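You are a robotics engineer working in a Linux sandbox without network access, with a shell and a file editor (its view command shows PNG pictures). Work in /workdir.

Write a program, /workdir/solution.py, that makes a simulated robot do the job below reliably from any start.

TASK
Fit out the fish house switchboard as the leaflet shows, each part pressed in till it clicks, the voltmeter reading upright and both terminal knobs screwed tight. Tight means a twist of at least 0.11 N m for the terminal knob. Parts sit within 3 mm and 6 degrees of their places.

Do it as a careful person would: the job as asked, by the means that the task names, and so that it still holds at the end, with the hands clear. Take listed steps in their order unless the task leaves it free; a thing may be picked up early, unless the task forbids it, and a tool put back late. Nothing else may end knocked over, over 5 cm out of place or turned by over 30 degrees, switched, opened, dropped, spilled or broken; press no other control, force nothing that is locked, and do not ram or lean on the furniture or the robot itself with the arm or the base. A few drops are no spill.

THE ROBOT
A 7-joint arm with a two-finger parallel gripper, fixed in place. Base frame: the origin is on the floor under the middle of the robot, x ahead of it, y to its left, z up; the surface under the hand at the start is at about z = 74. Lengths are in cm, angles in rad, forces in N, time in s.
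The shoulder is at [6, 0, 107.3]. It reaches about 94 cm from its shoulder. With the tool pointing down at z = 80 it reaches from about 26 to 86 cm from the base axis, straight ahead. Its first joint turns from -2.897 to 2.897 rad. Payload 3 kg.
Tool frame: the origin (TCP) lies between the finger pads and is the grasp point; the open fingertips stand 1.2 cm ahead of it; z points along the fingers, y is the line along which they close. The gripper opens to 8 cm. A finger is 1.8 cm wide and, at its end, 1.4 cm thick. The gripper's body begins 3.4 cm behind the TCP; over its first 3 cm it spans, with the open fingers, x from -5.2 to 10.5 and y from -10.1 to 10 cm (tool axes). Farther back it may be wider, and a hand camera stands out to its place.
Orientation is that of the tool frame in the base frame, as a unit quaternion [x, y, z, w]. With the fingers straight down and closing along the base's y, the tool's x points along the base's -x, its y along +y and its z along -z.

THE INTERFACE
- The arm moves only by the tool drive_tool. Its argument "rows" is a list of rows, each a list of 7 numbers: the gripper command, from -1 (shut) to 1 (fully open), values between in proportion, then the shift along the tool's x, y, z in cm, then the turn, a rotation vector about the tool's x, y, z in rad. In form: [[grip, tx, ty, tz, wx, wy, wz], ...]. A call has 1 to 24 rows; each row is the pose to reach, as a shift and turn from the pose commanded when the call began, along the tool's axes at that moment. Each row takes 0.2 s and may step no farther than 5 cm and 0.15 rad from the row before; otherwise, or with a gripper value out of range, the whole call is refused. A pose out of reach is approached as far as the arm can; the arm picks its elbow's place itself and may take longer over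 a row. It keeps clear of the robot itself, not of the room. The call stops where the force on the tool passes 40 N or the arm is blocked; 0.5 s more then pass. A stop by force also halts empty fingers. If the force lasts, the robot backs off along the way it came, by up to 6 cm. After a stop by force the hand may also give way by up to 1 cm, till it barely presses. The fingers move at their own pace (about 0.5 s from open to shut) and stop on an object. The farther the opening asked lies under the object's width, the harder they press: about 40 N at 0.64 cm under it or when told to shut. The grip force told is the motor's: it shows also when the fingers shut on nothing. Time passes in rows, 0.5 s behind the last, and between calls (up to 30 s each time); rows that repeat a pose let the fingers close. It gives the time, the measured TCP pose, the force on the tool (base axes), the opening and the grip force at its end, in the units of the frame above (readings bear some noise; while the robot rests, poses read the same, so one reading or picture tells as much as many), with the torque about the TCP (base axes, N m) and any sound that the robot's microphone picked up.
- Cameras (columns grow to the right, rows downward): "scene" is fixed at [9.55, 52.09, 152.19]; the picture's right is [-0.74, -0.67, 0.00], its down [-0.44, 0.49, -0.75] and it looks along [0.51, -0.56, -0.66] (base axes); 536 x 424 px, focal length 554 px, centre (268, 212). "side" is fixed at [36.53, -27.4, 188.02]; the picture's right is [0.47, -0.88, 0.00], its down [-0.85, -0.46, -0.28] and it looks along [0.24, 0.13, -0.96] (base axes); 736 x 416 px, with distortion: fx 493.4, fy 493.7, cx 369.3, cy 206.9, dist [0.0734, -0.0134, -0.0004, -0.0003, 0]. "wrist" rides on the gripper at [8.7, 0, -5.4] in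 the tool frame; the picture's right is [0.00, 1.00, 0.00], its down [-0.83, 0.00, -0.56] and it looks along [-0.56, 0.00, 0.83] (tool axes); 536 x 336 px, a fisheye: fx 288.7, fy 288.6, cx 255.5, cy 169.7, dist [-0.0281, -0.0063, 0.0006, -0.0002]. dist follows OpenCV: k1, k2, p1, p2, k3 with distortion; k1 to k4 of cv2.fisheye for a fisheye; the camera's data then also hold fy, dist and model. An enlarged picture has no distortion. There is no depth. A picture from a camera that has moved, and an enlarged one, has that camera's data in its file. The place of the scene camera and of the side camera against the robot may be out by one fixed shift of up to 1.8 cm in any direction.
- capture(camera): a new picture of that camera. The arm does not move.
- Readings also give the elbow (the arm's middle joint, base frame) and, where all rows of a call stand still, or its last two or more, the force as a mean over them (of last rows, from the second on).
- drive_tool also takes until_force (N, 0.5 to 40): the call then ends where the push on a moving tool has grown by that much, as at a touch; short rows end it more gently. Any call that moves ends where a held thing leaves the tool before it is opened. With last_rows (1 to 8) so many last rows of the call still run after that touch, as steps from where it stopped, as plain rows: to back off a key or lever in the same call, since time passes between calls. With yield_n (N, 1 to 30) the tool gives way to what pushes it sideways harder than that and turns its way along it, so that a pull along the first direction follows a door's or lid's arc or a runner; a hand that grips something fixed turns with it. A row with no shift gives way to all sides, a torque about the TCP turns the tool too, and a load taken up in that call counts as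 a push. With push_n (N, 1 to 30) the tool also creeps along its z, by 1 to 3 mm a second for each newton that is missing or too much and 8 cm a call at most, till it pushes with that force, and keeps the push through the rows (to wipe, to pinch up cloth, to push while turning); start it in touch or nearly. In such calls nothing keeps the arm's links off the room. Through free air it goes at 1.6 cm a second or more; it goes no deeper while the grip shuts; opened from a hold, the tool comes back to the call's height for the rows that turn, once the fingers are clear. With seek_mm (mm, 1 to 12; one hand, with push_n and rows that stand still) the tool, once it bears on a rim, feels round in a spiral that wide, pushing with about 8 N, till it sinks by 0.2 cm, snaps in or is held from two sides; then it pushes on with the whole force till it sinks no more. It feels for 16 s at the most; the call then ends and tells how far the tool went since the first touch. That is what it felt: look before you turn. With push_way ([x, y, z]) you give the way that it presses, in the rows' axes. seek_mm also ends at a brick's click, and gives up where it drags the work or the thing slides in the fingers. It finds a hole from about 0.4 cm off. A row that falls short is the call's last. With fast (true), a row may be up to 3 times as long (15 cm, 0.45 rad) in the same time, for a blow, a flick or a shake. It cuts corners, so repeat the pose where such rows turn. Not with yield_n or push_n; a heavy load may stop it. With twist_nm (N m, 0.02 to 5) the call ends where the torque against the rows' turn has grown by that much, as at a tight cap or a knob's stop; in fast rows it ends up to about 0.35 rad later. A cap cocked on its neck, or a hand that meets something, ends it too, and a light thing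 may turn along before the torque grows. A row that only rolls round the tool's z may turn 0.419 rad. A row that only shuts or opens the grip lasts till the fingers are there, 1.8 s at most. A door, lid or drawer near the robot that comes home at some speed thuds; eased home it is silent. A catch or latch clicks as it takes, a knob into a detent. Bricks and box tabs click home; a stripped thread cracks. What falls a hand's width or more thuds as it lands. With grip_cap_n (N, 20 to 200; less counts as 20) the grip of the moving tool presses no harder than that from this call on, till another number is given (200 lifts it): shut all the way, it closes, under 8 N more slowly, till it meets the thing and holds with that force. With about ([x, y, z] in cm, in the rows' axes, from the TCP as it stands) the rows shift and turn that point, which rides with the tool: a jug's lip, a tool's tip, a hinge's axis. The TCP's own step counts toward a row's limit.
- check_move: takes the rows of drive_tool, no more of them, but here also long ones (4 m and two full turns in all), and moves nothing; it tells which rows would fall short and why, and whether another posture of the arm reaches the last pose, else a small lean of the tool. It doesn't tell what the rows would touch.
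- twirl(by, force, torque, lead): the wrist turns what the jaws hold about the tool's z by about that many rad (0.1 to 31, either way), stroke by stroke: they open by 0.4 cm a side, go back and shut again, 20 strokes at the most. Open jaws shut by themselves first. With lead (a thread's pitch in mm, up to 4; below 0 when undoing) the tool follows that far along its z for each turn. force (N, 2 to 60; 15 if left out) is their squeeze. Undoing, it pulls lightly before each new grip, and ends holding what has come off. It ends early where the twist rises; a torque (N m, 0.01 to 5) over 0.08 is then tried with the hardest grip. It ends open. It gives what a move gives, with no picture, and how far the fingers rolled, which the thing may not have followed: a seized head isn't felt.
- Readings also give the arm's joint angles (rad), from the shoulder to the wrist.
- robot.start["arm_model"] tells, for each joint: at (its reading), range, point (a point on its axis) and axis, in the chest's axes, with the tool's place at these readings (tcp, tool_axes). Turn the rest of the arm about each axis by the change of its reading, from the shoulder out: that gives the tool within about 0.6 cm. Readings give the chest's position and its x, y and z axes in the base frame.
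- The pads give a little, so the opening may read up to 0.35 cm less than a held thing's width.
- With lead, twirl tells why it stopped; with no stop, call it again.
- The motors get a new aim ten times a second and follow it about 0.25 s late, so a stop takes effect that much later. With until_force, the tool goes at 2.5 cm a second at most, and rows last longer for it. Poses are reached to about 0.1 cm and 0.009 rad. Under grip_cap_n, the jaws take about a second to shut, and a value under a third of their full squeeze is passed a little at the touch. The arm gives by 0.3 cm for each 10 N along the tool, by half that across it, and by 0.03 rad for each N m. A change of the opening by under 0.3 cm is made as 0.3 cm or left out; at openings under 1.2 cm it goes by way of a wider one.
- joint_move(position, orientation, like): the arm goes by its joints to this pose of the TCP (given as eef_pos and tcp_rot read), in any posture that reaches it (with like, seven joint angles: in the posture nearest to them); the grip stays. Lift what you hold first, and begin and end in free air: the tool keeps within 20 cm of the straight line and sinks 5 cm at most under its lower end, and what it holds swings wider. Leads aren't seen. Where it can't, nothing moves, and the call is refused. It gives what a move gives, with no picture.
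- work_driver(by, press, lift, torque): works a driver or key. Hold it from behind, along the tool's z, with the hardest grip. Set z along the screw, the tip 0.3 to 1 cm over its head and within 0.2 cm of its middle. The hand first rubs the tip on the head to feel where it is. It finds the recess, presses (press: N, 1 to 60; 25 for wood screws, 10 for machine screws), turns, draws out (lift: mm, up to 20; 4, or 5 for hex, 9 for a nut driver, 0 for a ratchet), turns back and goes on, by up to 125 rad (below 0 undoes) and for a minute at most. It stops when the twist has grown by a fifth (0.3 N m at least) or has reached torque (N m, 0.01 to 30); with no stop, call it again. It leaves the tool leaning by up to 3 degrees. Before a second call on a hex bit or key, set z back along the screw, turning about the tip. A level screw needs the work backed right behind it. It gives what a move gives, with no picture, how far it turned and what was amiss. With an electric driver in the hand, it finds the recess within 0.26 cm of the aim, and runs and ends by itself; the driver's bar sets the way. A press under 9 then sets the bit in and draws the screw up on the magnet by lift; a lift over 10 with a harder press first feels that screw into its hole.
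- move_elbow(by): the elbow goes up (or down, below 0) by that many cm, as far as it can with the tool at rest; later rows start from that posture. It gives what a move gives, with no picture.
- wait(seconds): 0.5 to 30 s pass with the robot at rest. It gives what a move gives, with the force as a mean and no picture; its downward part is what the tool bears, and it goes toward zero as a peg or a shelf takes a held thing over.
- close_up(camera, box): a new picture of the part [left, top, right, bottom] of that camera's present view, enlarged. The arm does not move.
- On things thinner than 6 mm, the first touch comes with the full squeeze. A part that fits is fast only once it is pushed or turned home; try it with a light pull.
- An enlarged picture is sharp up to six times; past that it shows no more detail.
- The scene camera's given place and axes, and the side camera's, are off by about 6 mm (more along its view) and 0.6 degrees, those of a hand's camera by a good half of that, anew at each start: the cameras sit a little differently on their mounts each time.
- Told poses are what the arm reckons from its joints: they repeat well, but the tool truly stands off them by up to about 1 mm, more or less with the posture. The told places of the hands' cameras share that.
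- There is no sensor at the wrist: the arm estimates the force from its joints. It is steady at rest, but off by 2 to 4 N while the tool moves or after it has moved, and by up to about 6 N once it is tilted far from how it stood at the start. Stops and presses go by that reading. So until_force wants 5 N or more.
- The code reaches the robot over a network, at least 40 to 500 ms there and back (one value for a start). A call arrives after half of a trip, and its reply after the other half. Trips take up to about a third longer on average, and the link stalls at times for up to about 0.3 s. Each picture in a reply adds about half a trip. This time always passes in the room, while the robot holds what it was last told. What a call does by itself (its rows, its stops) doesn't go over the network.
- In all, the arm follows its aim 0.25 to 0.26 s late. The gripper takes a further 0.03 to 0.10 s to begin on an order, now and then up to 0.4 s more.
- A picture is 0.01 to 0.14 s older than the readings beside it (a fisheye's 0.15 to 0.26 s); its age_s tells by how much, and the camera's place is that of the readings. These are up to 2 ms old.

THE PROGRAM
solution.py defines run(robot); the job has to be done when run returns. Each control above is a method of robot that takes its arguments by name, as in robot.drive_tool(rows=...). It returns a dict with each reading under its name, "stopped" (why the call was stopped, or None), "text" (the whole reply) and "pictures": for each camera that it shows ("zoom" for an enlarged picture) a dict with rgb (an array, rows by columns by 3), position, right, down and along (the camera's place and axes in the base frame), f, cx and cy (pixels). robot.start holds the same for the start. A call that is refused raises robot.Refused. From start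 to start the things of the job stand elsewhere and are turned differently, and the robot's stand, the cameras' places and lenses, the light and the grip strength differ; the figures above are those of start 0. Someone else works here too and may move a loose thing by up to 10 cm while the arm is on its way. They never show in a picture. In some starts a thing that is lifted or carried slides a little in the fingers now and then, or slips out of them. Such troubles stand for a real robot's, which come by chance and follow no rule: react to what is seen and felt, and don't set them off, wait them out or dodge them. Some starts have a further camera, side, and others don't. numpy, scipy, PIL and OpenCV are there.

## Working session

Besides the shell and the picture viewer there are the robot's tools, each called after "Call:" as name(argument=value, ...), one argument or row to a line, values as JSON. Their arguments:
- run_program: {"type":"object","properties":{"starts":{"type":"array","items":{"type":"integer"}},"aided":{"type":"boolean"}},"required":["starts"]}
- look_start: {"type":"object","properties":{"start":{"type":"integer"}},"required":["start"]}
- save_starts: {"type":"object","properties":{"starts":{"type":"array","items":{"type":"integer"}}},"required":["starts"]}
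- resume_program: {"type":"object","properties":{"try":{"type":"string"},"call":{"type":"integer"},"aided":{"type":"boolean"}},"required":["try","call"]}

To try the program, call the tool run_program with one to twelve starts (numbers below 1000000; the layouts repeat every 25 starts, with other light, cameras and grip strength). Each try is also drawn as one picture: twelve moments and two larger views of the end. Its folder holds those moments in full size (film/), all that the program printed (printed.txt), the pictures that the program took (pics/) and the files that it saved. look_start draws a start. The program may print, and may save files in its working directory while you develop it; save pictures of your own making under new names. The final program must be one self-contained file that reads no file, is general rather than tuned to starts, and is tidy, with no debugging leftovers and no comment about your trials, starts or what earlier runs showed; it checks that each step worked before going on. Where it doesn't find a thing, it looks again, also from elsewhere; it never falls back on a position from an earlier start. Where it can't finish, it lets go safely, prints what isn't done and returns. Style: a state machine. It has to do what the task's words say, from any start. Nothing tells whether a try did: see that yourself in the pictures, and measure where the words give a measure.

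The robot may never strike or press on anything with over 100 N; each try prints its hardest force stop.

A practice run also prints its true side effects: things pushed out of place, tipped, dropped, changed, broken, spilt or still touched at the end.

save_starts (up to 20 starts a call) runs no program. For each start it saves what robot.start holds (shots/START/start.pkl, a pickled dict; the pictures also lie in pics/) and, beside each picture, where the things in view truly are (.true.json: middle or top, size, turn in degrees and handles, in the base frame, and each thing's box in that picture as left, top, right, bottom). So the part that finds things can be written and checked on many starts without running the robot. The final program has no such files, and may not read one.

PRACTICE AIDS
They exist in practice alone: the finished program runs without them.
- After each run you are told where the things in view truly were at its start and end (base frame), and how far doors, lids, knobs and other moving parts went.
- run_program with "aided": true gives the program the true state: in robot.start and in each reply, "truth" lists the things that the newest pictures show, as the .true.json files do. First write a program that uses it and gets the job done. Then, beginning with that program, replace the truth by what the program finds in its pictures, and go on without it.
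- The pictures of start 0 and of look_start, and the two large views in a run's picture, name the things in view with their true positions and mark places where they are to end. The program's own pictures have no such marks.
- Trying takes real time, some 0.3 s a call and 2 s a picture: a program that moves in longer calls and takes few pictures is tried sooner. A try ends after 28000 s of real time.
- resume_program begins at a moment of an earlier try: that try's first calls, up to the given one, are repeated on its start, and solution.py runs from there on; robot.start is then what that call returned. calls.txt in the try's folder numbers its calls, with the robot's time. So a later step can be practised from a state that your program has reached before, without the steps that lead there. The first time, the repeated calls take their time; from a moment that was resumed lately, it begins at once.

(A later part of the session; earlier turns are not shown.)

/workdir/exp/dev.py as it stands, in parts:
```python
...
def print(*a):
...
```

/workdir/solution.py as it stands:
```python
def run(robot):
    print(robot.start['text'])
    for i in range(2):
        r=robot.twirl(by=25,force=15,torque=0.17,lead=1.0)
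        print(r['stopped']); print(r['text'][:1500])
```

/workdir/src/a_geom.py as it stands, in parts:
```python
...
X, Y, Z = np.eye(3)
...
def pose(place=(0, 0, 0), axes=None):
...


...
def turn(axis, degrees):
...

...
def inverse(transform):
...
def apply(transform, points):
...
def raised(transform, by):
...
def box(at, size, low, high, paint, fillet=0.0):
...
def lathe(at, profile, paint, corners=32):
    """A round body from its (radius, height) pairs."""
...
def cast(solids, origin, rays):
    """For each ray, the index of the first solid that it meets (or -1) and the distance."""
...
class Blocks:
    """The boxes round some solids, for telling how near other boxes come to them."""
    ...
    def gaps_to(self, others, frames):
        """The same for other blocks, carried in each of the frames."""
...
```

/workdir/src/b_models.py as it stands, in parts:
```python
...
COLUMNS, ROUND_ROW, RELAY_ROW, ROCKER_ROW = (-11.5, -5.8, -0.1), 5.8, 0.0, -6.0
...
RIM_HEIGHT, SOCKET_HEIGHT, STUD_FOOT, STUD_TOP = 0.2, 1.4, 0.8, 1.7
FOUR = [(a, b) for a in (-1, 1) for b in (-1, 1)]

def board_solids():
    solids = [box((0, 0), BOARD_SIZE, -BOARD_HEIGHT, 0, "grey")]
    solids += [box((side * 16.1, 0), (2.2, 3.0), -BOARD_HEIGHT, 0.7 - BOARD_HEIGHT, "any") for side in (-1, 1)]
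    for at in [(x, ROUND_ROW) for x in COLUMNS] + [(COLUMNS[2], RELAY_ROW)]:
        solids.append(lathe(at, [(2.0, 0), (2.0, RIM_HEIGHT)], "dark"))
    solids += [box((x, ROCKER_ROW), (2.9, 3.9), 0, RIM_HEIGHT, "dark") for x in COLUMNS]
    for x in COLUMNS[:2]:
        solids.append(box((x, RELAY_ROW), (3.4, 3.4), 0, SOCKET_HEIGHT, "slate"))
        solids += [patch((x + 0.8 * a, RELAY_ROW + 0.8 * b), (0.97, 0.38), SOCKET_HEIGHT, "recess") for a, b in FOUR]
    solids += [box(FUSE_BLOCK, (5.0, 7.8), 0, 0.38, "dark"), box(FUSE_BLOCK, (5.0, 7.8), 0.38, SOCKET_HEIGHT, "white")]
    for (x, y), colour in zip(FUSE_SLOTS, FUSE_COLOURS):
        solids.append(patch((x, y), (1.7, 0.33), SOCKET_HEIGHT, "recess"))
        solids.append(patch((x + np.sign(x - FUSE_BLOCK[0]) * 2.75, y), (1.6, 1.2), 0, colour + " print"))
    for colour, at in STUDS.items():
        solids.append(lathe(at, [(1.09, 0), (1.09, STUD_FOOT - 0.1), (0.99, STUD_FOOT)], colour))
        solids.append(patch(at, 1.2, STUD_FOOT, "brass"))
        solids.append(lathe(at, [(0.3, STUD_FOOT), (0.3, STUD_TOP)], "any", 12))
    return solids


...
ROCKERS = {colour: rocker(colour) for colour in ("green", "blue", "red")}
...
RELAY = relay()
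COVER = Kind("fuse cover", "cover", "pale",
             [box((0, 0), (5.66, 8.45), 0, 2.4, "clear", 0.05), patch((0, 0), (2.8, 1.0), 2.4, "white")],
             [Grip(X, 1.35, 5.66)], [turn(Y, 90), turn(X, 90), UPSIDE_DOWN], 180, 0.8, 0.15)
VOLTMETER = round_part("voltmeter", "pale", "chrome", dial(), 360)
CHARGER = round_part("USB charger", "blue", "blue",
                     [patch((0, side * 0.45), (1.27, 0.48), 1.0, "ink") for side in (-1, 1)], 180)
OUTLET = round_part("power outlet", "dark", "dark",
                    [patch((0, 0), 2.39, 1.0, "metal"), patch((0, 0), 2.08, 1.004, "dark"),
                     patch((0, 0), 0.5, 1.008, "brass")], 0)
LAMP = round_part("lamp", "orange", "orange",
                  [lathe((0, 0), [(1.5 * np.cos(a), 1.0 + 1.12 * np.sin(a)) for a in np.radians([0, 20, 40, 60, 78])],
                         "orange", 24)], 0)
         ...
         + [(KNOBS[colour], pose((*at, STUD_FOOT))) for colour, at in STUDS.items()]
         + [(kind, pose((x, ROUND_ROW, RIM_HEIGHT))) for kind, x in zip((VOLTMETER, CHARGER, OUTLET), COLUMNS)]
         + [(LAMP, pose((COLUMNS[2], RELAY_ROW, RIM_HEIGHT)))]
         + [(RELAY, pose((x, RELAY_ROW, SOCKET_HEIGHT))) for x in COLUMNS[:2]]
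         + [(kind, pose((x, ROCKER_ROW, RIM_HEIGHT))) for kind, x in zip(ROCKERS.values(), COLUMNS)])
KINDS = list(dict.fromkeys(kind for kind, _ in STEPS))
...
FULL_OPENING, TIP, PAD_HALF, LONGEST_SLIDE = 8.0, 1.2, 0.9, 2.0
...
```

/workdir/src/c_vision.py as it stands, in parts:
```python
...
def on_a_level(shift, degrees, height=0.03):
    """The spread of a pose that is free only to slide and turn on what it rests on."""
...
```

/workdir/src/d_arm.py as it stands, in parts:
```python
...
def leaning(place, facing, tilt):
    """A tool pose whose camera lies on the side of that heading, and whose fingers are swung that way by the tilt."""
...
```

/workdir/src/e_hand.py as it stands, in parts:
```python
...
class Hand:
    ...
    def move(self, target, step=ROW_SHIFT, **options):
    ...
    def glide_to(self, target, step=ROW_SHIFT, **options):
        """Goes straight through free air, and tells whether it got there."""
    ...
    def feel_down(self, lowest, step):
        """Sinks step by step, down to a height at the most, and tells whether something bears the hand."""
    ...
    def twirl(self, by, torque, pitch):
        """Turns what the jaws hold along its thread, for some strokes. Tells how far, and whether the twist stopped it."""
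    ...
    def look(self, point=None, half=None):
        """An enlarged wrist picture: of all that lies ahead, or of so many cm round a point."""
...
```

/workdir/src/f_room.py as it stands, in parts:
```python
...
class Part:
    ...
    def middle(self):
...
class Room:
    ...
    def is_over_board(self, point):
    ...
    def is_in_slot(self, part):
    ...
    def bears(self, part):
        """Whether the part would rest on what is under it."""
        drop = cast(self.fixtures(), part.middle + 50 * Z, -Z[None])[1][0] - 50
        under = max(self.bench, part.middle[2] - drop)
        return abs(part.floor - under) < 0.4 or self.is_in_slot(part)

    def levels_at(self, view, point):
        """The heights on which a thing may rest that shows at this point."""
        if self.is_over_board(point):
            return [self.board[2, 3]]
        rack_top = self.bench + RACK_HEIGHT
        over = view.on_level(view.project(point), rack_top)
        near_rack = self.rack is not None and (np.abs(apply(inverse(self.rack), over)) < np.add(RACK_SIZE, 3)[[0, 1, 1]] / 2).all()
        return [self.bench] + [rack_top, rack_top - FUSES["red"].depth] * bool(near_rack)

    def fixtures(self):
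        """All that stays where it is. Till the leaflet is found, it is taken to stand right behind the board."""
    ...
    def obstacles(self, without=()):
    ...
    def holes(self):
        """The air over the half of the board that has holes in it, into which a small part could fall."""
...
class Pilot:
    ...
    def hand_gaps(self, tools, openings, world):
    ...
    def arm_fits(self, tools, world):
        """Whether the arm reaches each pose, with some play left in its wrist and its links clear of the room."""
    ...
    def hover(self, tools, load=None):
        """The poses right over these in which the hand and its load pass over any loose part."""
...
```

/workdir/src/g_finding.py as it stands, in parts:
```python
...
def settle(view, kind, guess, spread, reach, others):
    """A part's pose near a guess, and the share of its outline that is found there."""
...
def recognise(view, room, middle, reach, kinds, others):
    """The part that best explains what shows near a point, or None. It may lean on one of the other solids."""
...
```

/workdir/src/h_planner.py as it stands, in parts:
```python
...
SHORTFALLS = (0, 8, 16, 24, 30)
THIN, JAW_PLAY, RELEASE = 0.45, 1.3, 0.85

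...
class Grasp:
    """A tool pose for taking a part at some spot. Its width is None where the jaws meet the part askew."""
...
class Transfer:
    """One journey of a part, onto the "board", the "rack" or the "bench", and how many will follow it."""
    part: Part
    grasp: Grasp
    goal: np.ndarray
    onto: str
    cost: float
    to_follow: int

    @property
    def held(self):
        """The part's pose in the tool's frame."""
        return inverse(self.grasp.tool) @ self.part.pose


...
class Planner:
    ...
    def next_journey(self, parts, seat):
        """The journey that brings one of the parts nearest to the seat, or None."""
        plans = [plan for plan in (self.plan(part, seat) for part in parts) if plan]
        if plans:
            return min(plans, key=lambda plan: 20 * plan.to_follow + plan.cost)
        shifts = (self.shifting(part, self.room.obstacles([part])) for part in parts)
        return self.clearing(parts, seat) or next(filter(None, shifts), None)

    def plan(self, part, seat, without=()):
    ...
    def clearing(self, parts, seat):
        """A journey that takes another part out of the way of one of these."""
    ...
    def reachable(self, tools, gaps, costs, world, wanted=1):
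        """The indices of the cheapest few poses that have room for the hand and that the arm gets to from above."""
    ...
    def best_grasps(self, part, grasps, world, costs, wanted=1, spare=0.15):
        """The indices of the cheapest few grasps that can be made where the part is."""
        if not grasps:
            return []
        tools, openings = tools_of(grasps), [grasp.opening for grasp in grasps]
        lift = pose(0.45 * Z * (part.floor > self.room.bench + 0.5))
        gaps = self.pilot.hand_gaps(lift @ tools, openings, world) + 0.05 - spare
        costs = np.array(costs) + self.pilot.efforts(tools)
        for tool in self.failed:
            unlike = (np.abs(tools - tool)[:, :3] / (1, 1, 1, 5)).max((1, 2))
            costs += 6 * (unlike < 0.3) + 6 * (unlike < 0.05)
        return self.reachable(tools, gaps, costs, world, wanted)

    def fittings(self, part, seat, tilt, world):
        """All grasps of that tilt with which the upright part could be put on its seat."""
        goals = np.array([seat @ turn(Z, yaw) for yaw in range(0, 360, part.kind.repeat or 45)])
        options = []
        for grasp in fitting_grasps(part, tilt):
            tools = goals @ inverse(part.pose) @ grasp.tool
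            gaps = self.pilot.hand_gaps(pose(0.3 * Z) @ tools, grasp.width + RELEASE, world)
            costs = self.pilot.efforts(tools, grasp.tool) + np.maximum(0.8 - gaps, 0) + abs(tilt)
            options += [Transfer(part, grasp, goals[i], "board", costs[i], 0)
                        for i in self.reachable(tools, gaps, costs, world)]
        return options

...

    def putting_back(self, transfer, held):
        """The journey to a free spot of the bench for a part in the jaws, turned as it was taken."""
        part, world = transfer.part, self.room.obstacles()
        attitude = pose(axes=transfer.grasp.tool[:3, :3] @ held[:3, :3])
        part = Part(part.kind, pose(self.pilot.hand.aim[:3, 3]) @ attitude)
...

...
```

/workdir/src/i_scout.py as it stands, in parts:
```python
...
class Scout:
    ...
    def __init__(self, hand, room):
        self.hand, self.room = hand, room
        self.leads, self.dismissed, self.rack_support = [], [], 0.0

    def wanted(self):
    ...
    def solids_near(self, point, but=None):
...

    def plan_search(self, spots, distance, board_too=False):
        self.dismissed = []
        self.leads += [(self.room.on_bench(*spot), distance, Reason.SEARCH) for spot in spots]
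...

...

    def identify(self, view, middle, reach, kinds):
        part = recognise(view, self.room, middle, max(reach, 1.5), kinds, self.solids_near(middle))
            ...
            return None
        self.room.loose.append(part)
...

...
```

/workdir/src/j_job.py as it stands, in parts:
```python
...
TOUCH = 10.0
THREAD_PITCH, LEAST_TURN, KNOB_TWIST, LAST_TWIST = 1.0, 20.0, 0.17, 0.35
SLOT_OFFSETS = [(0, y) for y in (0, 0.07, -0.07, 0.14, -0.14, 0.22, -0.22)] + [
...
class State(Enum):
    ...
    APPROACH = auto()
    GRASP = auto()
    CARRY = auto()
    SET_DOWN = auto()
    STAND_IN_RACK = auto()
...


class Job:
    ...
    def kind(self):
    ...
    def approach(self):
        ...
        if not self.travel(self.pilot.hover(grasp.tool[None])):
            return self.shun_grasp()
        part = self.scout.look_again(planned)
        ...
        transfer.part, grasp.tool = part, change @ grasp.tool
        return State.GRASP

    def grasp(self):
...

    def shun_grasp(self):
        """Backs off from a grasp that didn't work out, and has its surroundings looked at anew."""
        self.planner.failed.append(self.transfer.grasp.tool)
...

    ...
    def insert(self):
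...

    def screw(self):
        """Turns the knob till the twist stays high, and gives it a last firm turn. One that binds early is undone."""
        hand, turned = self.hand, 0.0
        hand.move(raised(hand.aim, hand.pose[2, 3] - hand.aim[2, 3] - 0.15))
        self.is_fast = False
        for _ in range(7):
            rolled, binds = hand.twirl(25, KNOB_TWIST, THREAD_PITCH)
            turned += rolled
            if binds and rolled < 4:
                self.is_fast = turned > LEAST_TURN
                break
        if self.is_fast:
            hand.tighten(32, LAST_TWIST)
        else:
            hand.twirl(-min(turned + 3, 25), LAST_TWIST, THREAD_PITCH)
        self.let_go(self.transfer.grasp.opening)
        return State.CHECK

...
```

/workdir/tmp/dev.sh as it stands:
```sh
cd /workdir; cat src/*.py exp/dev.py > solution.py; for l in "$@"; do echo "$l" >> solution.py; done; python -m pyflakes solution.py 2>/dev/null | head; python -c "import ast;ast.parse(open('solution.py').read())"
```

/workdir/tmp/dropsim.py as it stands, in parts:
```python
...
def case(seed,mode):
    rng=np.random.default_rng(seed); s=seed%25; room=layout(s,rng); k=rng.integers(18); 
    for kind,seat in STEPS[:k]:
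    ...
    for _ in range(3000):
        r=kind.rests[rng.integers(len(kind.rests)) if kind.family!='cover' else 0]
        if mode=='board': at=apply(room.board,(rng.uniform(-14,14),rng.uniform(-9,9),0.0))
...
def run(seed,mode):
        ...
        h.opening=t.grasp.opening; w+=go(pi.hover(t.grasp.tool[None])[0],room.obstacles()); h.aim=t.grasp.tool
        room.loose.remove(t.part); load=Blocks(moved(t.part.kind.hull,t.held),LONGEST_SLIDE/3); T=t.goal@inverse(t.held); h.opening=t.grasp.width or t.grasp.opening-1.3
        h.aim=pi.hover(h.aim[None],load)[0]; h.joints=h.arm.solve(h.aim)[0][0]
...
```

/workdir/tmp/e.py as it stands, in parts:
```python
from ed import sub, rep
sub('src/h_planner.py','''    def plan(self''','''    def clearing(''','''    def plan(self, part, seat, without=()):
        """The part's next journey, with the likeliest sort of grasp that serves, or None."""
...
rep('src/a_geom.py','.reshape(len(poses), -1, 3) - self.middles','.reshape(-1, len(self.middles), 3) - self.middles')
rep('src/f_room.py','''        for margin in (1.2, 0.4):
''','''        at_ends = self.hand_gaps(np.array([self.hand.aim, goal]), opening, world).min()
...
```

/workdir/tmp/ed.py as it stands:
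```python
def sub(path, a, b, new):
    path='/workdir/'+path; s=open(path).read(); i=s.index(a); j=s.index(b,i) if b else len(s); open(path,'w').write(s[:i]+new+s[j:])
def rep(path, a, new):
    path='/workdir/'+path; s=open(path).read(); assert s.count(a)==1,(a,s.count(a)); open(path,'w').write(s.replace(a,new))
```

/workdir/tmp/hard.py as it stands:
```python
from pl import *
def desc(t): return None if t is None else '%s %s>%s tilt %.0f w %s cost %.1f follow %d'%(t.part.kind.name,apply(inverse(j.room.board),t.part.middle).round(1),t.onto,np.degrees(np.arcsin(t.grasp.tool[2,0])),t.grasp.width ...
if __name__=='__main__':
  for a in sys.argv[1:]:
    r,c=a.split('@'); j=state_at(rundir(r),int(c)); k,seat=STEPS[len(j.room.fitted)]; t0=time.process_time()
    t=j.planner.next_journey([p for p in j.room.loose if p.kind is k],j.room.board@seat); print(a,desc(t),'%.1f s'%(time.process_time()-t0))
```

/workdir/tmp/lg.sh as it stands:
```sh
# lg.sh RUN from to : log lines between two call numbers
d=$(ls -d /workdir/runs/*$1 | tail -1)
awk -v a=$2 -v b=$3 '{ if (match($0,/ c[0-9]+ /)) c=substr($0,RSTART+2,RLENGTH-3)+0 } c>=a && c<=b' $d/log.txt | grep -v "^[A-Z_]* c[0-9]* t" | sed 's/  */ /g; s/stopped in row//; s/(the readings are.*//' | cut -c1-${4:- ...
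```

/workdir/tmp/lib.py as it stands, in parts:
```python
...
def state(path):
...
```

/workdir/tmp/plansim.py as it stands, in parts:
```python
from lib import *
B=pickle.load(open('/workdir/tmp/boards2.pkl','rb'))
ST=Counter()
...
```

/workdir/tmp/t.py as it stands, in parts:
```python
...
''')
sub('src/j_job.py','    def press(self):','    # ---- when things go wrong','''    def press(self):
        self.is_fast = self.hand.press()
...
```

```bash
cd /workdir/tmp; cat > /tmp/e1.py <<'E'
import sys; sys.path.insert(0,'/workdir/tmp')
from ed import sub, rep
# holes and levels
rep('src/b_models.py','''FOUR = [''','''ROUND_HOLES = [(x, ROUND_ROW) for x in COLUMNS] + [(COLUMNS[2], RELAY_ROW)]
ROCKER_HOLES = [(x, ROCKER_ROW) for x in COLUMNS]
FOUR = [''')
sub('src/b_models.py','    for at in [(x, ROUND_ROW) for x in COLUMNS] +','    for x in COLUMNS[:2]:','''    solids += [lathe(at, [(2.0, 0), (2.0, RIM_HEIGHT)], "dark") for at in ROUND_HOLES]
    solids += [box(at, (2.9, 3.9), 0, RIM_HEIGHT, "dark") for at in ROCKER_HOLES]
''')
sub('src/b_models.py','''         + [(kind, pose((x, ROUND_ROW, RIM_HEIGHT)))''','''         + [(RELAY''','''         + [(kind, pose((*at, RIM_HEIGHT))) for kind, at in zip((VOLTMETER, CHARGER, OUTLET, LAMP), ROUND_HOLES)]
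''')
rep('src/b_models.py','''[(kind, pose((x, ROCKER_ROW, RIM_HEIGHT))) for kind, x in zip(ROCKERS.values(), COLUMNS)]''','''[(kind, pose((*at, RIM_HEIGHT))) for kind, at in zip(ROCKERS.values(), ROCKER_HOLES)]''')
sub('src/f_room.py','''        """Whether the part would rest on what''','''        rack_top = self.bench''','''        """Whether the part would rest on what is under it, and not fall through a hole."""
        drop = cast(self.fixtures(), part.middle + 50 * Z, -Z[None])[1][0] - 50
        under = max(self.bench, part.middle[2] - drop)
        to_hole = np.linalg.norm(apply(inverse(self.board), part.middle)[:2] - (ROUND_HOLES + ROCKER_HOLES), axis=1).min()
        falls = part.kind.radius < 1.5 and to_hole < 0.9 and under < self.board[2, 3] + 2 * RIM_HEIGHT
        return (abs(part.floor - under) < 0.4 and not falls) or self.is_in_slot(part)

    def levels_at(self, view, point):
        """The heights on which a thing may rest that shows at this point."""
        if self.is_over_board(point):
            return ([self.board[2, 3], self.board[2, 3] + SOCKET_HEIGHT]
                    + [part.floor + COVER.top for part in self.fitted if part.kind is COVER])
''')
# doubts
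rep('src/i_scout.py','self.leads, self.dismissed, self.rack_support = [], [], 0.0','self.leads, self.dismissed, self.doubted, self.rack_support = [], [], [], 0.0')
rep('src/i_scout.py','''board_too=False):
        self.dismissed = []''','''board_too=False):
        self.dismissed, self.doubted = [], []''')
sub('src/i_scout.py','    def identify','        alike =','''    def doubts(self, part):
        """How often a second look has failed to find a part in this very place."""
        return sum(np.linalg.norm(part.middle - other) < 0.4 for other in self.doubted)

    def identify(self, view, middle, reach, kinds):
        part = recognise(view, self.room, middle, max(reach, 1.5), kinds, self.solids_near(middle))
        if part is None or self.doubts(part) > 3 or any(np.linalg.norm(part.middle - p.middle) < 1 for p in self.room.loose):
            return None
        self.room.loose.append(part)
        return part

    def look_again(self, part):
        """Takes a close look at a part's place, and returns the part that is there now, or None.

        A part that was doubted before and has since been found in the same place again is taken on trust.
        """
        view = self.hand.look(part.middle, part.kind.radius + 1.5)
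        spread = [0.1, 0.1, 0.02, 0.05, 0.05, 0.05] if self.room.is_in_slot(part) else on_a_level(0.3, 10)
        found, support = settle(view, part.kind, part.pose, spread, 0.3, self.solids_near(part.middle, part))
        self.room.loose.remove(part)
        if support < SURE:
            other = self.identify(view, part.middle, 1.5, self.wanted())
            self.doubted += [part.middle] * (other is None)
            if other or self.doubts(part) < 2:
                return other
            found = part.pose
''')
# dragging
rep('src/h_planner.py','''    """One journey of a part, onto the "board", the "rack" or the "bench", and how many will follow it."""''','''    """One journey of a part, onto the "board", the "rack" or the "bench" or as a "drag", and how many will follow it."""''')
rep('src/h_planner.py','''        return self.clearing(parts, seat) or next(filter(None, shifts), None)
''','''        drags = (self.dragging(part, self.room.obstacles([part])) for part in parts)
        return self.clearing(parts, seat) or next(filter(None, itertools.chain(shifts, drags)), None)
''')
rep('src/h_planner.py','''    def putting_back(''','''    def dragging(self, part, world):
        """A pull with the shut fingertips on top of a part that the jaws can't take, to where it has more room."""
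        shape, shares = Blocks(part.kind.solids), np.linspace(0, 1, 6)
        paths = np.array([[pose(share * DRAG * turn(Z, yaw)[:3, 0]) for share in shares] for yaw in range(0, 360, 15)])
        places = (paths @ raised(part.pose, 0.25)).reshape(-1, 4, 4)
        gaps = world.gaps_to(shape, places).reshape(len(paths), -1)
        over_holes = self.room.holes().gaps_to(shape, places).reshape(len(paths), -1)[:, -1] < 0
        far = np.linalg.norm((paths[:, -1] @ part.pose)[:, :2, 3] - self.pilot.arm.shoulder[:2], axis=1) - 70
        costs = np.maximum(far, 0) / 2 + 6 * over_holes - gaps.sum(1)
        top = np.r_[part.middle[:2], apply(part.pose, part.kind.points)[:, 2].max()]
        shifts = [0 * X] + [part.kind.radius / 2 * turn(Z, yaw)[:3, 0] for yaw in range(0, 360, 45)]
        tools, efforts = [], []
        for yaw, tilt, shift in itertools.product(range(0, 360, 15), (0, 15, 30, 45, -15), shifts):
            tool = leaning((0, 0, 0), yaw, tilt)
            tools.append(pose(top + shift - apply(tool, (-np.sign(tilt) * PAD_HALF, 0, TIP))) @ tool)
            efforts.append(abs(tilt) / 5 + 8 * np.linalg.norm(shift) / part.kind.radius)
        tools = np.array(tools)
        for way in [way for way in np.argsort(costs) if gaps[way].min() > min(gaps[way, 0], 0.2) - 0.05][:6]:
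            along = (paths[way, :, None] @ tools).reshape(-1, 4, 4)
            room_for_hand = self.pilot.hand_gaps(along, 0, world).reshape(len(shares), -1).min(0)
            for i in self.reachable(tools, room_for_hand, self.with_failures(tools, efforts), world, 8):
                if self.pilot.arm_fits(paths[way, 1:] @ tools[i], world).all():
                    return Transfer(part, Grasp(tools[i], top, None, 0, 0), paths[way, -1] @ part.pose, "drag", 0, 3)
        return None

    def putting_back(''')
sub('src/h_planner.py','''        costs = np.array(costs) + self.pilot.efforts(tools)''','''    def fittings''','''        return self.reachable(tools, gaps, self.with_failures(tools, costs), world, wanted)

    def with_failures(self, tools, costs):
        """The costs of some poses, with those of getting there and of being like a pose that has failed."""
        costs = np.array(costs) + self.pilot.efforts(tools)
        for tool in self.failed:
            unlike = (np.abs(tools - tool)[:, :3] / (1, 1, 1, 5)).max((1, 2))
            costs += 6 * (unlike < 0.3) + 6 * (unlike < 0.05)
        return costs

''')
rep('src/h_planner.py','THIN, JAW_PLAY, RELEASE = 0.45, 1.3, 0.85','THIN, JAW_PLAY, RELEASE, DRAG = 0.45, 1.3, 0.85, 5.0')
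rep('src/j_job.py','''    GRASP = auto()
''','''    GRASP = auto()
    DRAG = auto()
''')
rep('src/j_job.py','''        return State.GRASP
''','''        transfer.goal = change @ transfer.goal if transfer.onto == "drag" else transfer.goal
        return State.DRAG if transfer.onto == "drag" else State.GRASP
''')
rep('src/j_job.py','''    def shun_grasp(self):
        """Backs off from a grasp that didn't work out, and has its surroundings looked at anew."""''','''    def drag(self):
        hand, transfer = self.hand, self.transfer
        tool = transfer.grasp.tool
        if (hand.glide_to(self.pilot.hover(tool[None])[0]) and hand.glide_to(raised(tool, 0.4), 1.0, until_force=TOUCH)
                and hand.feel_down(tool[2, 3] - 1.0, 0.3)):
            hand.move(pose((*hand.aim[:2, 3], hand.pose[2, 3] - 0.4), hand.aim[:3, :3]), 0.25)
            hand.move(pose((transfer.goal - transfer.part.pose)[:3, 3]) @ hand.aim, 0.5, until_force=2 * TOUCH)
        return self.back_off()

    def back_off(self):
        """Rises from a part that the jaws didn't take, and has its surroundings looked at anew."""''')
s=open('/workdir/src/j_job.py').read().replace('self.shun_grasp()','self.back_off()'); open('/workdir/src/j_job.py','w').write(s)
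# screwing
sub('src/j_job.py','    def screw(self):','        if self.is_fast:\n            hand.tighten','''    def screw(self):
        """Turns the knob till the twist rises twice in a row, and gives it a last firm turn. One that binds early is undone."""
        hand, turned, binds = self.hand, 0.0, 0
        start = hand.pose[:3, 3]
        hand.move(raised(hand.aim, start[2] - hand.aim[2, 3] - 0.15))
        while binds < 2 and turned < MOST_TURN and hand.opening > 1:
            rolled, bound = hand.twirl(15, KNOB_TWIST, THREAD_PITCH)
            turned, binds = turned + max(rolled, 1), (binds + 1) * bound
            hand.move(pose(start - min(turned * THREAD_PITCH / (20 * np.pi), self.kind.catch) * Z, hand.aim[:3, :3]))
        self.is_fast = binds == 2 and turned > LEAST_TURN
''')
rep('src/j_job.py','''        else:
            hand.twirl(-min''','''        elif hand.opening > 1:
            hand.twirl(-min''')
rep('src/j_job.py','THREAD_PITCH, LEAST_TURN, KNOB_TWIST, LAST_TWIST = 1.0, 20.0, 0.17, 0.35','THREAD_PITCH, LEAST_TURN, MOST_TURN, KNOB_TWIST, LAST_TWIST = 1.0, 20.0, 120.0, 0.17, 0.35')
E
python /tmp/e1.py; grep -n "def leaning" -A8 ../src/a_geom.py; cat plansim.py | head -30
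```

```text
from lib import *
B=pickle.load(open('/workdir/tmp/boards2.pkl','rb'))
ST=Counter()
class FH:
    def __init__(s,st): s.arm=Kinematics(st); s.aim=leaning((45,0,100),180,10); s.joints=s.arm.solve(s.aim)[0][0]; s.opening=8; s.asked=0
def layout(s,rng):
    b=B[s].copy(); room=Room(b,None,b@pose((27,-9,-2.4))); fu=[FUSES[c] for c in FUSE_COLOURS]; ro=list(ROCKERS.values())
    for t in truth(s):
        n=t['name']; k={'flat fuse':lambda:fu.pop(0),'rocker switch':lambda:ro.pop(0),'fuse cover':lambda:COVER,'cube relay':lambda:RELAY,'voltmeter':lambda:VOLTMETER,'usb charger':lambda:CHARGER,'power outlet':lambda:OUTLET,'dome lamp':lambda:LAMP}[n]()
        r=k.rests[t['tilt']>20]; yaw=t['yaw'] if t['tilt']<20 else t['yaw']+(-90 if n=='flat fuse' else 180)-heading(r[:3,2])
        room.loose.append(Part(k,pose((*t['centre'][:2],74))@turn(Z,yaw)@r))
    for p in room.loose:
        BB=Blocks(moved(BOARD,b)+moved(RACK,room.rack))
        while BB.gaps_to(Blocks(p.kind.hull),p.pose[None])[0]<2.0:
            q=apply(inverse(b),p.middle); q2=q-(27,-9,0)
            if abs(q2[0])<9 and abs(q2[1])<6.5: d=unit(q2*(1/6.4**2,1/3.6**2,0))
            else: d=X*np.sign(q[0]) if abs(q[0])-15>abs(q[1])-9.5 else Y*np.sign(q[1])
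            p.pose=pose(0.3*b[:3,:3]@d)@p.pose
    for y in range(16,28):
        room.leaflet=b@pose((-2,y,-4.2)); L=Blocks(moved(LEAFLET+EASEL,room.leaflet))
        if min(L.gaps_to(Blocks(p.kind.hull),p.pose[None])[0] for p in room.loose)>1.5: break
    need=[k for k,_ in STEPS]
    for p in room.loose: need.remove(p.kind)
    for k in need:
        while True:
            P=pose(room.on_bench(rng.uniform(0,42),rng.uniform(-30,20)))@turn(Z,rng.uniform(0,360))@k.rests[k.family in('fuse','relay','rocker') or k is LAMP]
            if room.obstacles().gaps_to(Blocks(k.hull),P[None])[0]>1.5 and np.linalg.norm(P[:2,3]-(6,0))<86: break
        room.loose.append(Part(k,P))
    return room
def why(pi,T,world,load):
```

```bash
cd /workdir/tmp; grep -h "def leaning" -A5 ../src/*.py; python - <<'E'
s=open('dropsim.py').read()
s=s.replace(" if kind.family!='cover' else 0","")
s=s.replace("k=rng.integers(18); ","k=rng.integers(18); k=int(os.environ.get('K',k))")
s=s.replace("        room.loose.remove(t.part); load=","        if t.onto=='drag': t.part.pose=t.goal; h.aim=pi.hover(h.aim[None])[0]; w+=' '; continue\n        room.loose.remove(t.part); load=")
open('dropsim.py','w').write(s)
E
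unset FIRST; export OMP_NUM_THREADS=1; (K=6 timeout 550 python dropsim.py bench 0 40 > /tmp/o1 2>&1 &  timeout 550 python dropsim.py wall 0 70 > /tmp/o2 2>&1; wait); grep -v "sl0" /tmp/o1 | cut -c1-120; grep -c . /tmp/o2; grep "dr\|FAIL\|LOOP\|NOROUTE\|Error" /tmp/o2 | cut -c1-130; FIRST=7 python hard.py 036_start59@1530
```

```text
def leaning(place, facing, tilt):
    """A tool pose whose camera lies on the side of that heading, and whose fingers are swung that way by the tilt."""
    return pose(place) @ turn(Z, facing + 180) @ pose(axes=TOOL_DOWN) @ turn(Y, tilt)


class Kinematics:
0 bench fuse cover sl180 [23.2  0.1] r67 be-6>90 be0~>90 be50>0 bo0 cpu 3
2 bench fuse cover sl90 [ 17.6 -17.5] r47 be6~>90 be0~>90 be0~>90 be0~>90 be0~>90 be0~>90 be0~>90 be0~>90 be0~>90 be0~>9
3 bench fuse cover sl90 [21.  14.2] r72 be0~>90 be0~>90 be0~>90 be0~>90 be0~>90 be0~>90 be0~>90 be0~>90 be0~>90 be0~>90 
4 bench fuse cover sl180 [38.6 -6.5] r57 be-24>90 be50>0 bo0 cpu 2
6 bench fuse cover sl180 [21.1  9.5] r70 be-12>90 be50>0 bo0 cpu 2
7 bench fuse cover sl90 [ 23.2 -15.9] r50 be50>0 bo0 cpu 0
9 bench fuse cover sl90 [24.3  7.1] r75 be0~>90 be50>0 bo0 cpu 1
10 bench fuse cover sl180 [ 37.7 -14. ] r67 be0~>180 be0>90 be0~>90 be50>0 bo0 cpu 5
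11 bench fuse cover sl180 [32.6  6.1] r72 be-12>90 be50>0 bo0 cpu 2
12 bench fuse cover sl180 [34.9  9.7] r78 be-24>90 be50>0 bo0 cpu 2
13 bench fuse cover sl90 [22.3 10. ] r73 be0~>90 be50>0 bo0 cpu 1
15 bench fuse cover sl180 [22.4  5.1] r67 be-12~>180 be-12>90 be0~>90 be50>0 bo0 cpu 6
16 bench fuse cover sl90 [21.9 10.5] r71 be0~>90 be0~>90 be0~>90 be0~>90 be0~>90 be0~>90 be0~>90 be0~>90 be0~>90 be0~>90
17 bench fuse cover sl90 [20.8 11.6] r77 be0~>90 be0~>90 be0~>90 be0~>90 be0~>90 be0~>90 be0~>90 be0~>90 be0~>90 be0~>90
18 bench fuse cover sl90 [30.  -0.6] r67 be0~>90 be0~>90 be0~>90 be0~>90 be0~>90 be0~>90 be0~>90 be0~>90 be0~>90 be0~>90
19 bench fuse cover sl90 [26.9 13.6] r78 be50>0 bo0 cpu 0
20 bench fuse cover sl90 [35.9 -0.7] r64 be0~>90 be0~>90 be0~>90 be0~>90 be0~>90 be0~>90 be0~>90 be0~>90 be0~>90 be0~>90
21 bench fuse cover sl90 [  8.6 -13. ] r45 be0~>90 be50>0 bo0 cpu 1
22 bench fuse cover sl90 [ 16.4 -27.2] r33 be12~>90 be0~>90 be0~>90 be0~>90 be0~>90 be0~>90 be0~>90 be0~>90 be0~>90 be0~
25 bench fuse cover sl180 [25.2  4.8] r72 be-12>90 be0~>90 be50>0 bo0 cpu 3
26 bench fuse cover sl90 [ 19.6 -18.7] r43 be50>0 bo0 cpu 0
27 bench fuse cover sl180 [ 24.  -27.9] r37 be-24>90 be50>0 bo0 cpu 2
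28 bench fuse cover sl90 [26.4 19.5] r78 be0~>90 be50>0 bo0 cpu 1
29 bench fuse cover sl90 [21.5  5.4] r65 be0~>90 be50>0 bo0 cpu 1
30 bench fuse cover sl90 [21.4 10.6] r67 be0~>90 be50>0 bo0 cpu 1
31 bench fuse cover sl90 [19.8  3.3] r64 be50>0 bo0 cpu 0
32 bench fuse cover sl90 [ 22.9 -23.3] r44 be6~>90 be0~>90 be0~>90 be0~>90 be0~>90 be0~>90 be0~>90 be0~>90 be0~>90 be0~>
34 bench fuse cover sl90 [23.4 11.6] r78 be0~>90 be0~>90 be0~>90 be0~>90 be0~>90 be0~>90 be0~>90 be0~>90 be0~>90 be0~>90
36 bench fuse cover sl90 [35.6  0.2] r69 be50>0 bo0 cpu 0
38 bench fuse cover sl180 [24.2  9.4] r72 dr0~ be-6>90 be50>0 bo0 cpu 150
70
036_start59@1530 None 0.0 s
```

```bash
cd /workdir/tmp; cat > /tmp/e1.py <<'E'
import sys; sys.path.insert(0,'/workdir/tmp')
from ed import sub, rep
rep('src/h_planner.py','''        return self.clearing(parts, seat) or next(filter(None, itertools.chain(shifts, drags)), None)
''','''        resorts = itertools.chain(drags, shifts) if len(self.tried) % 3 == 2 else itertools.chain(shifts, drags)
        return self.clearing(parts, seat) or next(filter(None, resorts), None)
''')
rep('src/h_planner.py','''on top of a part that the jaws can't take, to where it has more room."""''','''on top of a part that the jaws can't take, to where it has more room.

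        It goes toward the part's foot if it can, so that one that stands on a narrow side topples the right way.
        """''')
rep('src/h_planner.py','''6 * over_holes - gaps.sum(1)''','''6 * over_holes - gaps.sum(1) + paths[:, -1, :3, 3] @ part.pose[:3, 2] / 2''')
rep('src/j_job.py','''            hand.move(pose((transfer.goal - transfer.part.pose)[:3, 3]) @ hand.aim, 0.5, until_force=2 * TOUCH)
''','''            hand.move(pose((transfer.goal - transfer.part.pose)[:3, 3]) @ hand.aim, 0.5, until_force=2 * TOUCH)
        self.planner.tried.append(transfer.part.middle)
''')
E
python /tmp/e1.py; ls ../runs/036_start59/st_15*choose*; cat > t1.py <<'E'
from hard import *
import hard
j=state('/workdir/runs/036_start59/'+sys.argv[1]); hard.j=j
p=[p for p in j.room.loose if p.kind is FUSES['yellow']]; t0=time.process_time()
t=j.planner.dragging(p[0],j.room.obstacles(p)); print(desc(t),apply(inverse(j.room.board),t.goal[:3,3]),t.grasp.tool.round(2),time.process_time()-t0)
E
python t1.py $(basename $(ls ../runs/036_start59/st_15*choose* | head -1))
```

```text
../runs/036_start59/st_1506_choose.pkl
../runs/036_start59/st_1540_choose.pkl
../runs/036_start59/st_1571_choose.pkl
yellow fuse [16.7 -3.  -4. ]>drag tilt 0 w None cost 0.0 follow 3 [18.07 -8.07 -3.99] [[ -0.    -1.     0.    60.49]
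 [ -1.     0.     0.   -29.12]
 [  0.     0.    -1.    75.67]
 [  0.     0.     0.     1.  ]] 1.18015054
```

```bash
cd /workdir; sh tmp/dev.sh "RESUME='/workdir/runs/036_start59/st_1506_choose.pkl'" "STOP_AFTER=15" "STEPS[:]=STEPS[7:]+STEPS[:7]; del STEPS[1]; Scout.doubted=[]"
```

```text
(no output)
```

Call:
resume_program(
  try="036_start59",
  call=1506,
)

```text
start 59: the program ran to its end; ended at 2654 s after 70 calls; force stops 1, the hardest at 40 N; side effects: none; picture: runs/038_start59/film.png
truly, at the start (base frame, cm): flat fuse middle [62.8, -53.7, 74.2], turned 152.0 degrees; flat fuse middle [68.8, -43.7, 74.2], turned 54.0 degrees; flat fuse middle [52.7, -27.9, 74.2], turned -154.0 degrees; flat fuse middle [42.1, -41.1, 74.2], turned -105.0 degrees; flat fuse middle [39.9, -17.1, 74.2], turned -85.0 degrees; flat fuse middle [80.9, -10.4, 74.2], turned 145.0 degrees; fuse cover middle [76.9, -37.6, 75.2], turned -36.0 degrees; cube relay middle [56.0, 10.2, 75.4], turned -104.0 degrees; cube relay middle [80.5, 23.7, 75.4], turned -77.0 degrees; rocker switch middle [53.3, 23.7, 75.2], turned 140.0 degrees; rocker switch middle [40.0, -6.1, 75.2], turned -115.0 degrees; rocker switch middle [44.0, -11.9, 75.2], turned 117.0 degrees; voltmeter middle [50.4, 14.1, 75.8], turned 75.0 degrees; usb charger middle [68.8, 8.4, 75.8], turned 109.0 degrees; power outlet middle [49.7, -2.3, 75.8], turned 63.0 degrees; dome lamp middle [63.6, 18.7, 75.7], turned -145.0 degrees
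truly, at the end (base frame, cm): flat fuse middle [52.2, -50.1, 74.2], turned 32.0 degrees; flat fuse middle [63.6, -22.5, 79.9], turned 90.0 degrees; flat fuse middle [61.4, -20.1, 80.5], turned 90.0 degrees; flat fuse middle [63.6, -20.0, 79.9], turned 90.0 degrees; flat fuse middle [58.4, -20.1, 79.9], turned -90.0 degrees; flat fuse middle [80.9, -10.4, 74.2], turned 145.0 degrees; fuse cover middle [76.9, -37.6, 75.2], turned -36.0 degrees; cube relay middle [64.0, -6.2, 80.4], turned -90.0 degrees; cube relay middle [64.0, -0.5, 80.4], turned -90.0 degrees; rocker switch middle [58.0, -0.5, 78.1], turned 90.0 degrees; rocker switch middle [58.0, -6.2, 78.1], turned 90.0 degrees; rocker switch middle [58.0, -11.9, 78.1], turned 90.0 degrees; voltmeter middle [69.8, -0.5, 77.7], turned -90.0 degrees; usb charger middle [69.8, -6.2, 77.7], turned 90.0 degrees; power outlet middle [69.8, -11.9, 77.7], turned 59.0 degrees; dome lamp middle [64.0, -11.9, 78.2], turned -133.0 degrees
APPROACH>SURVEY@1510 3[15]
calls 1576 pics 9 t 2653.8 cpu 12 real 98
```

```bash
cd /workdir; ls runs/036_start59 | grep -v "^st_"; sh tmp/lg.sh 038_start59 1506 1530 150 | grep -v swing | head -20
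```

```text
calls.txt
film
film.png
log.txt
pics
printed.txt
solution.py
views.pkl
 >> 14 yellow fuse [ 60.97 -28.64 74.21] sl89 y25 -> drag [ 55.88 -30.05 74.2 ] tilt 0 width None
 c1508 t2551 rows 1 at [ 60.45 -29.08 80.4 ] err [-0.04 0.04 0.03] 0.2 F [ 0.6 -2. 0.8] w 0.0 
 c1510 look v0 [ 60.97 -28.64 74.21] 2.8596323032349593
 recognise at [ 60.97 -28.64 74.21] -> None
 look_again yellow fuse [ 60.97 -28.64 74.21] sl89 y25 -> None 0.04
 c1511 t2555 rows 1 at [ 60.45 -29.08 80.4 ] err [-0.04 0.04 0.03] 0.2 F [ 0.6 -2.1 0.8] w 7.99 
 c1514 look v1
 c1515 look v2 [ 54.91 -39.02 75.75] 9
 rack fit [-0.21 0.04 -0.01] -0.06 0.55 len 65 [ 54.7 -38.97 75.73]
 c1516 look v3 [ 56.26 -31.35 74.97] 3
 recognise at [ 56.26 -31.35 74.97] -> yellow fuse [ 56.16 -31.44 74.21] sl89 y72
 >> 14 yellow fuse [ 56.16 -31.44 74.21] sl89 y72 -> bench [63.01 11.74 74.2 ] tilt 0 width None
 c1517 t2564 rows 1 at [ 60.72 -22.98 95.56] err [-0. -0. -0.02] 0.2 F [ 1.2 -2.4 0.1] w 3.72 
 c1520 look v4 [ 56.16 -31.44 74.21] 2.8596323032349593
 look_again yellow fuse [ 56.16 -31.44 74.21] sl89 y72 -> yellow fuse [ 56.2 -31.43 74.2 ] sl89 y72 0.98
 c1521 t2569 rows 1 at [ 56.2 -31.45 80.37] err [ 0. -0.02 0. ] 0.4 F [ 1.3 -1.3 0. ] w 3.72 
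 c1522 t2572 rows 5u at [ 56.21 -31.5 75.46] err [ 0.01 -0.07 0.04] 0.4 F [ 0.9 -2.5 1.1] w 3.72 
 c1523 t2574 rows 2 at [ 56.21 -31.47 75.22] err [ 0.01 -0.04 0.25] 0.2 F [-0.5 -2. 8. ] w 3.74 
 c1524 t2575 rows 1 at [ 56.21 -31.47 75.22] err [ 0.01 -0.04 -0.02] 0.2 F [ 1.3 -3.8 0.1] w 3.72 
 c1525 t2576 rows 1 at [ 56.21 -31.47 75.22] err [ 0.01 -0.04 -0.02] 0.2 F [ 1.1 -3.8 0.1] w 1.99 
```

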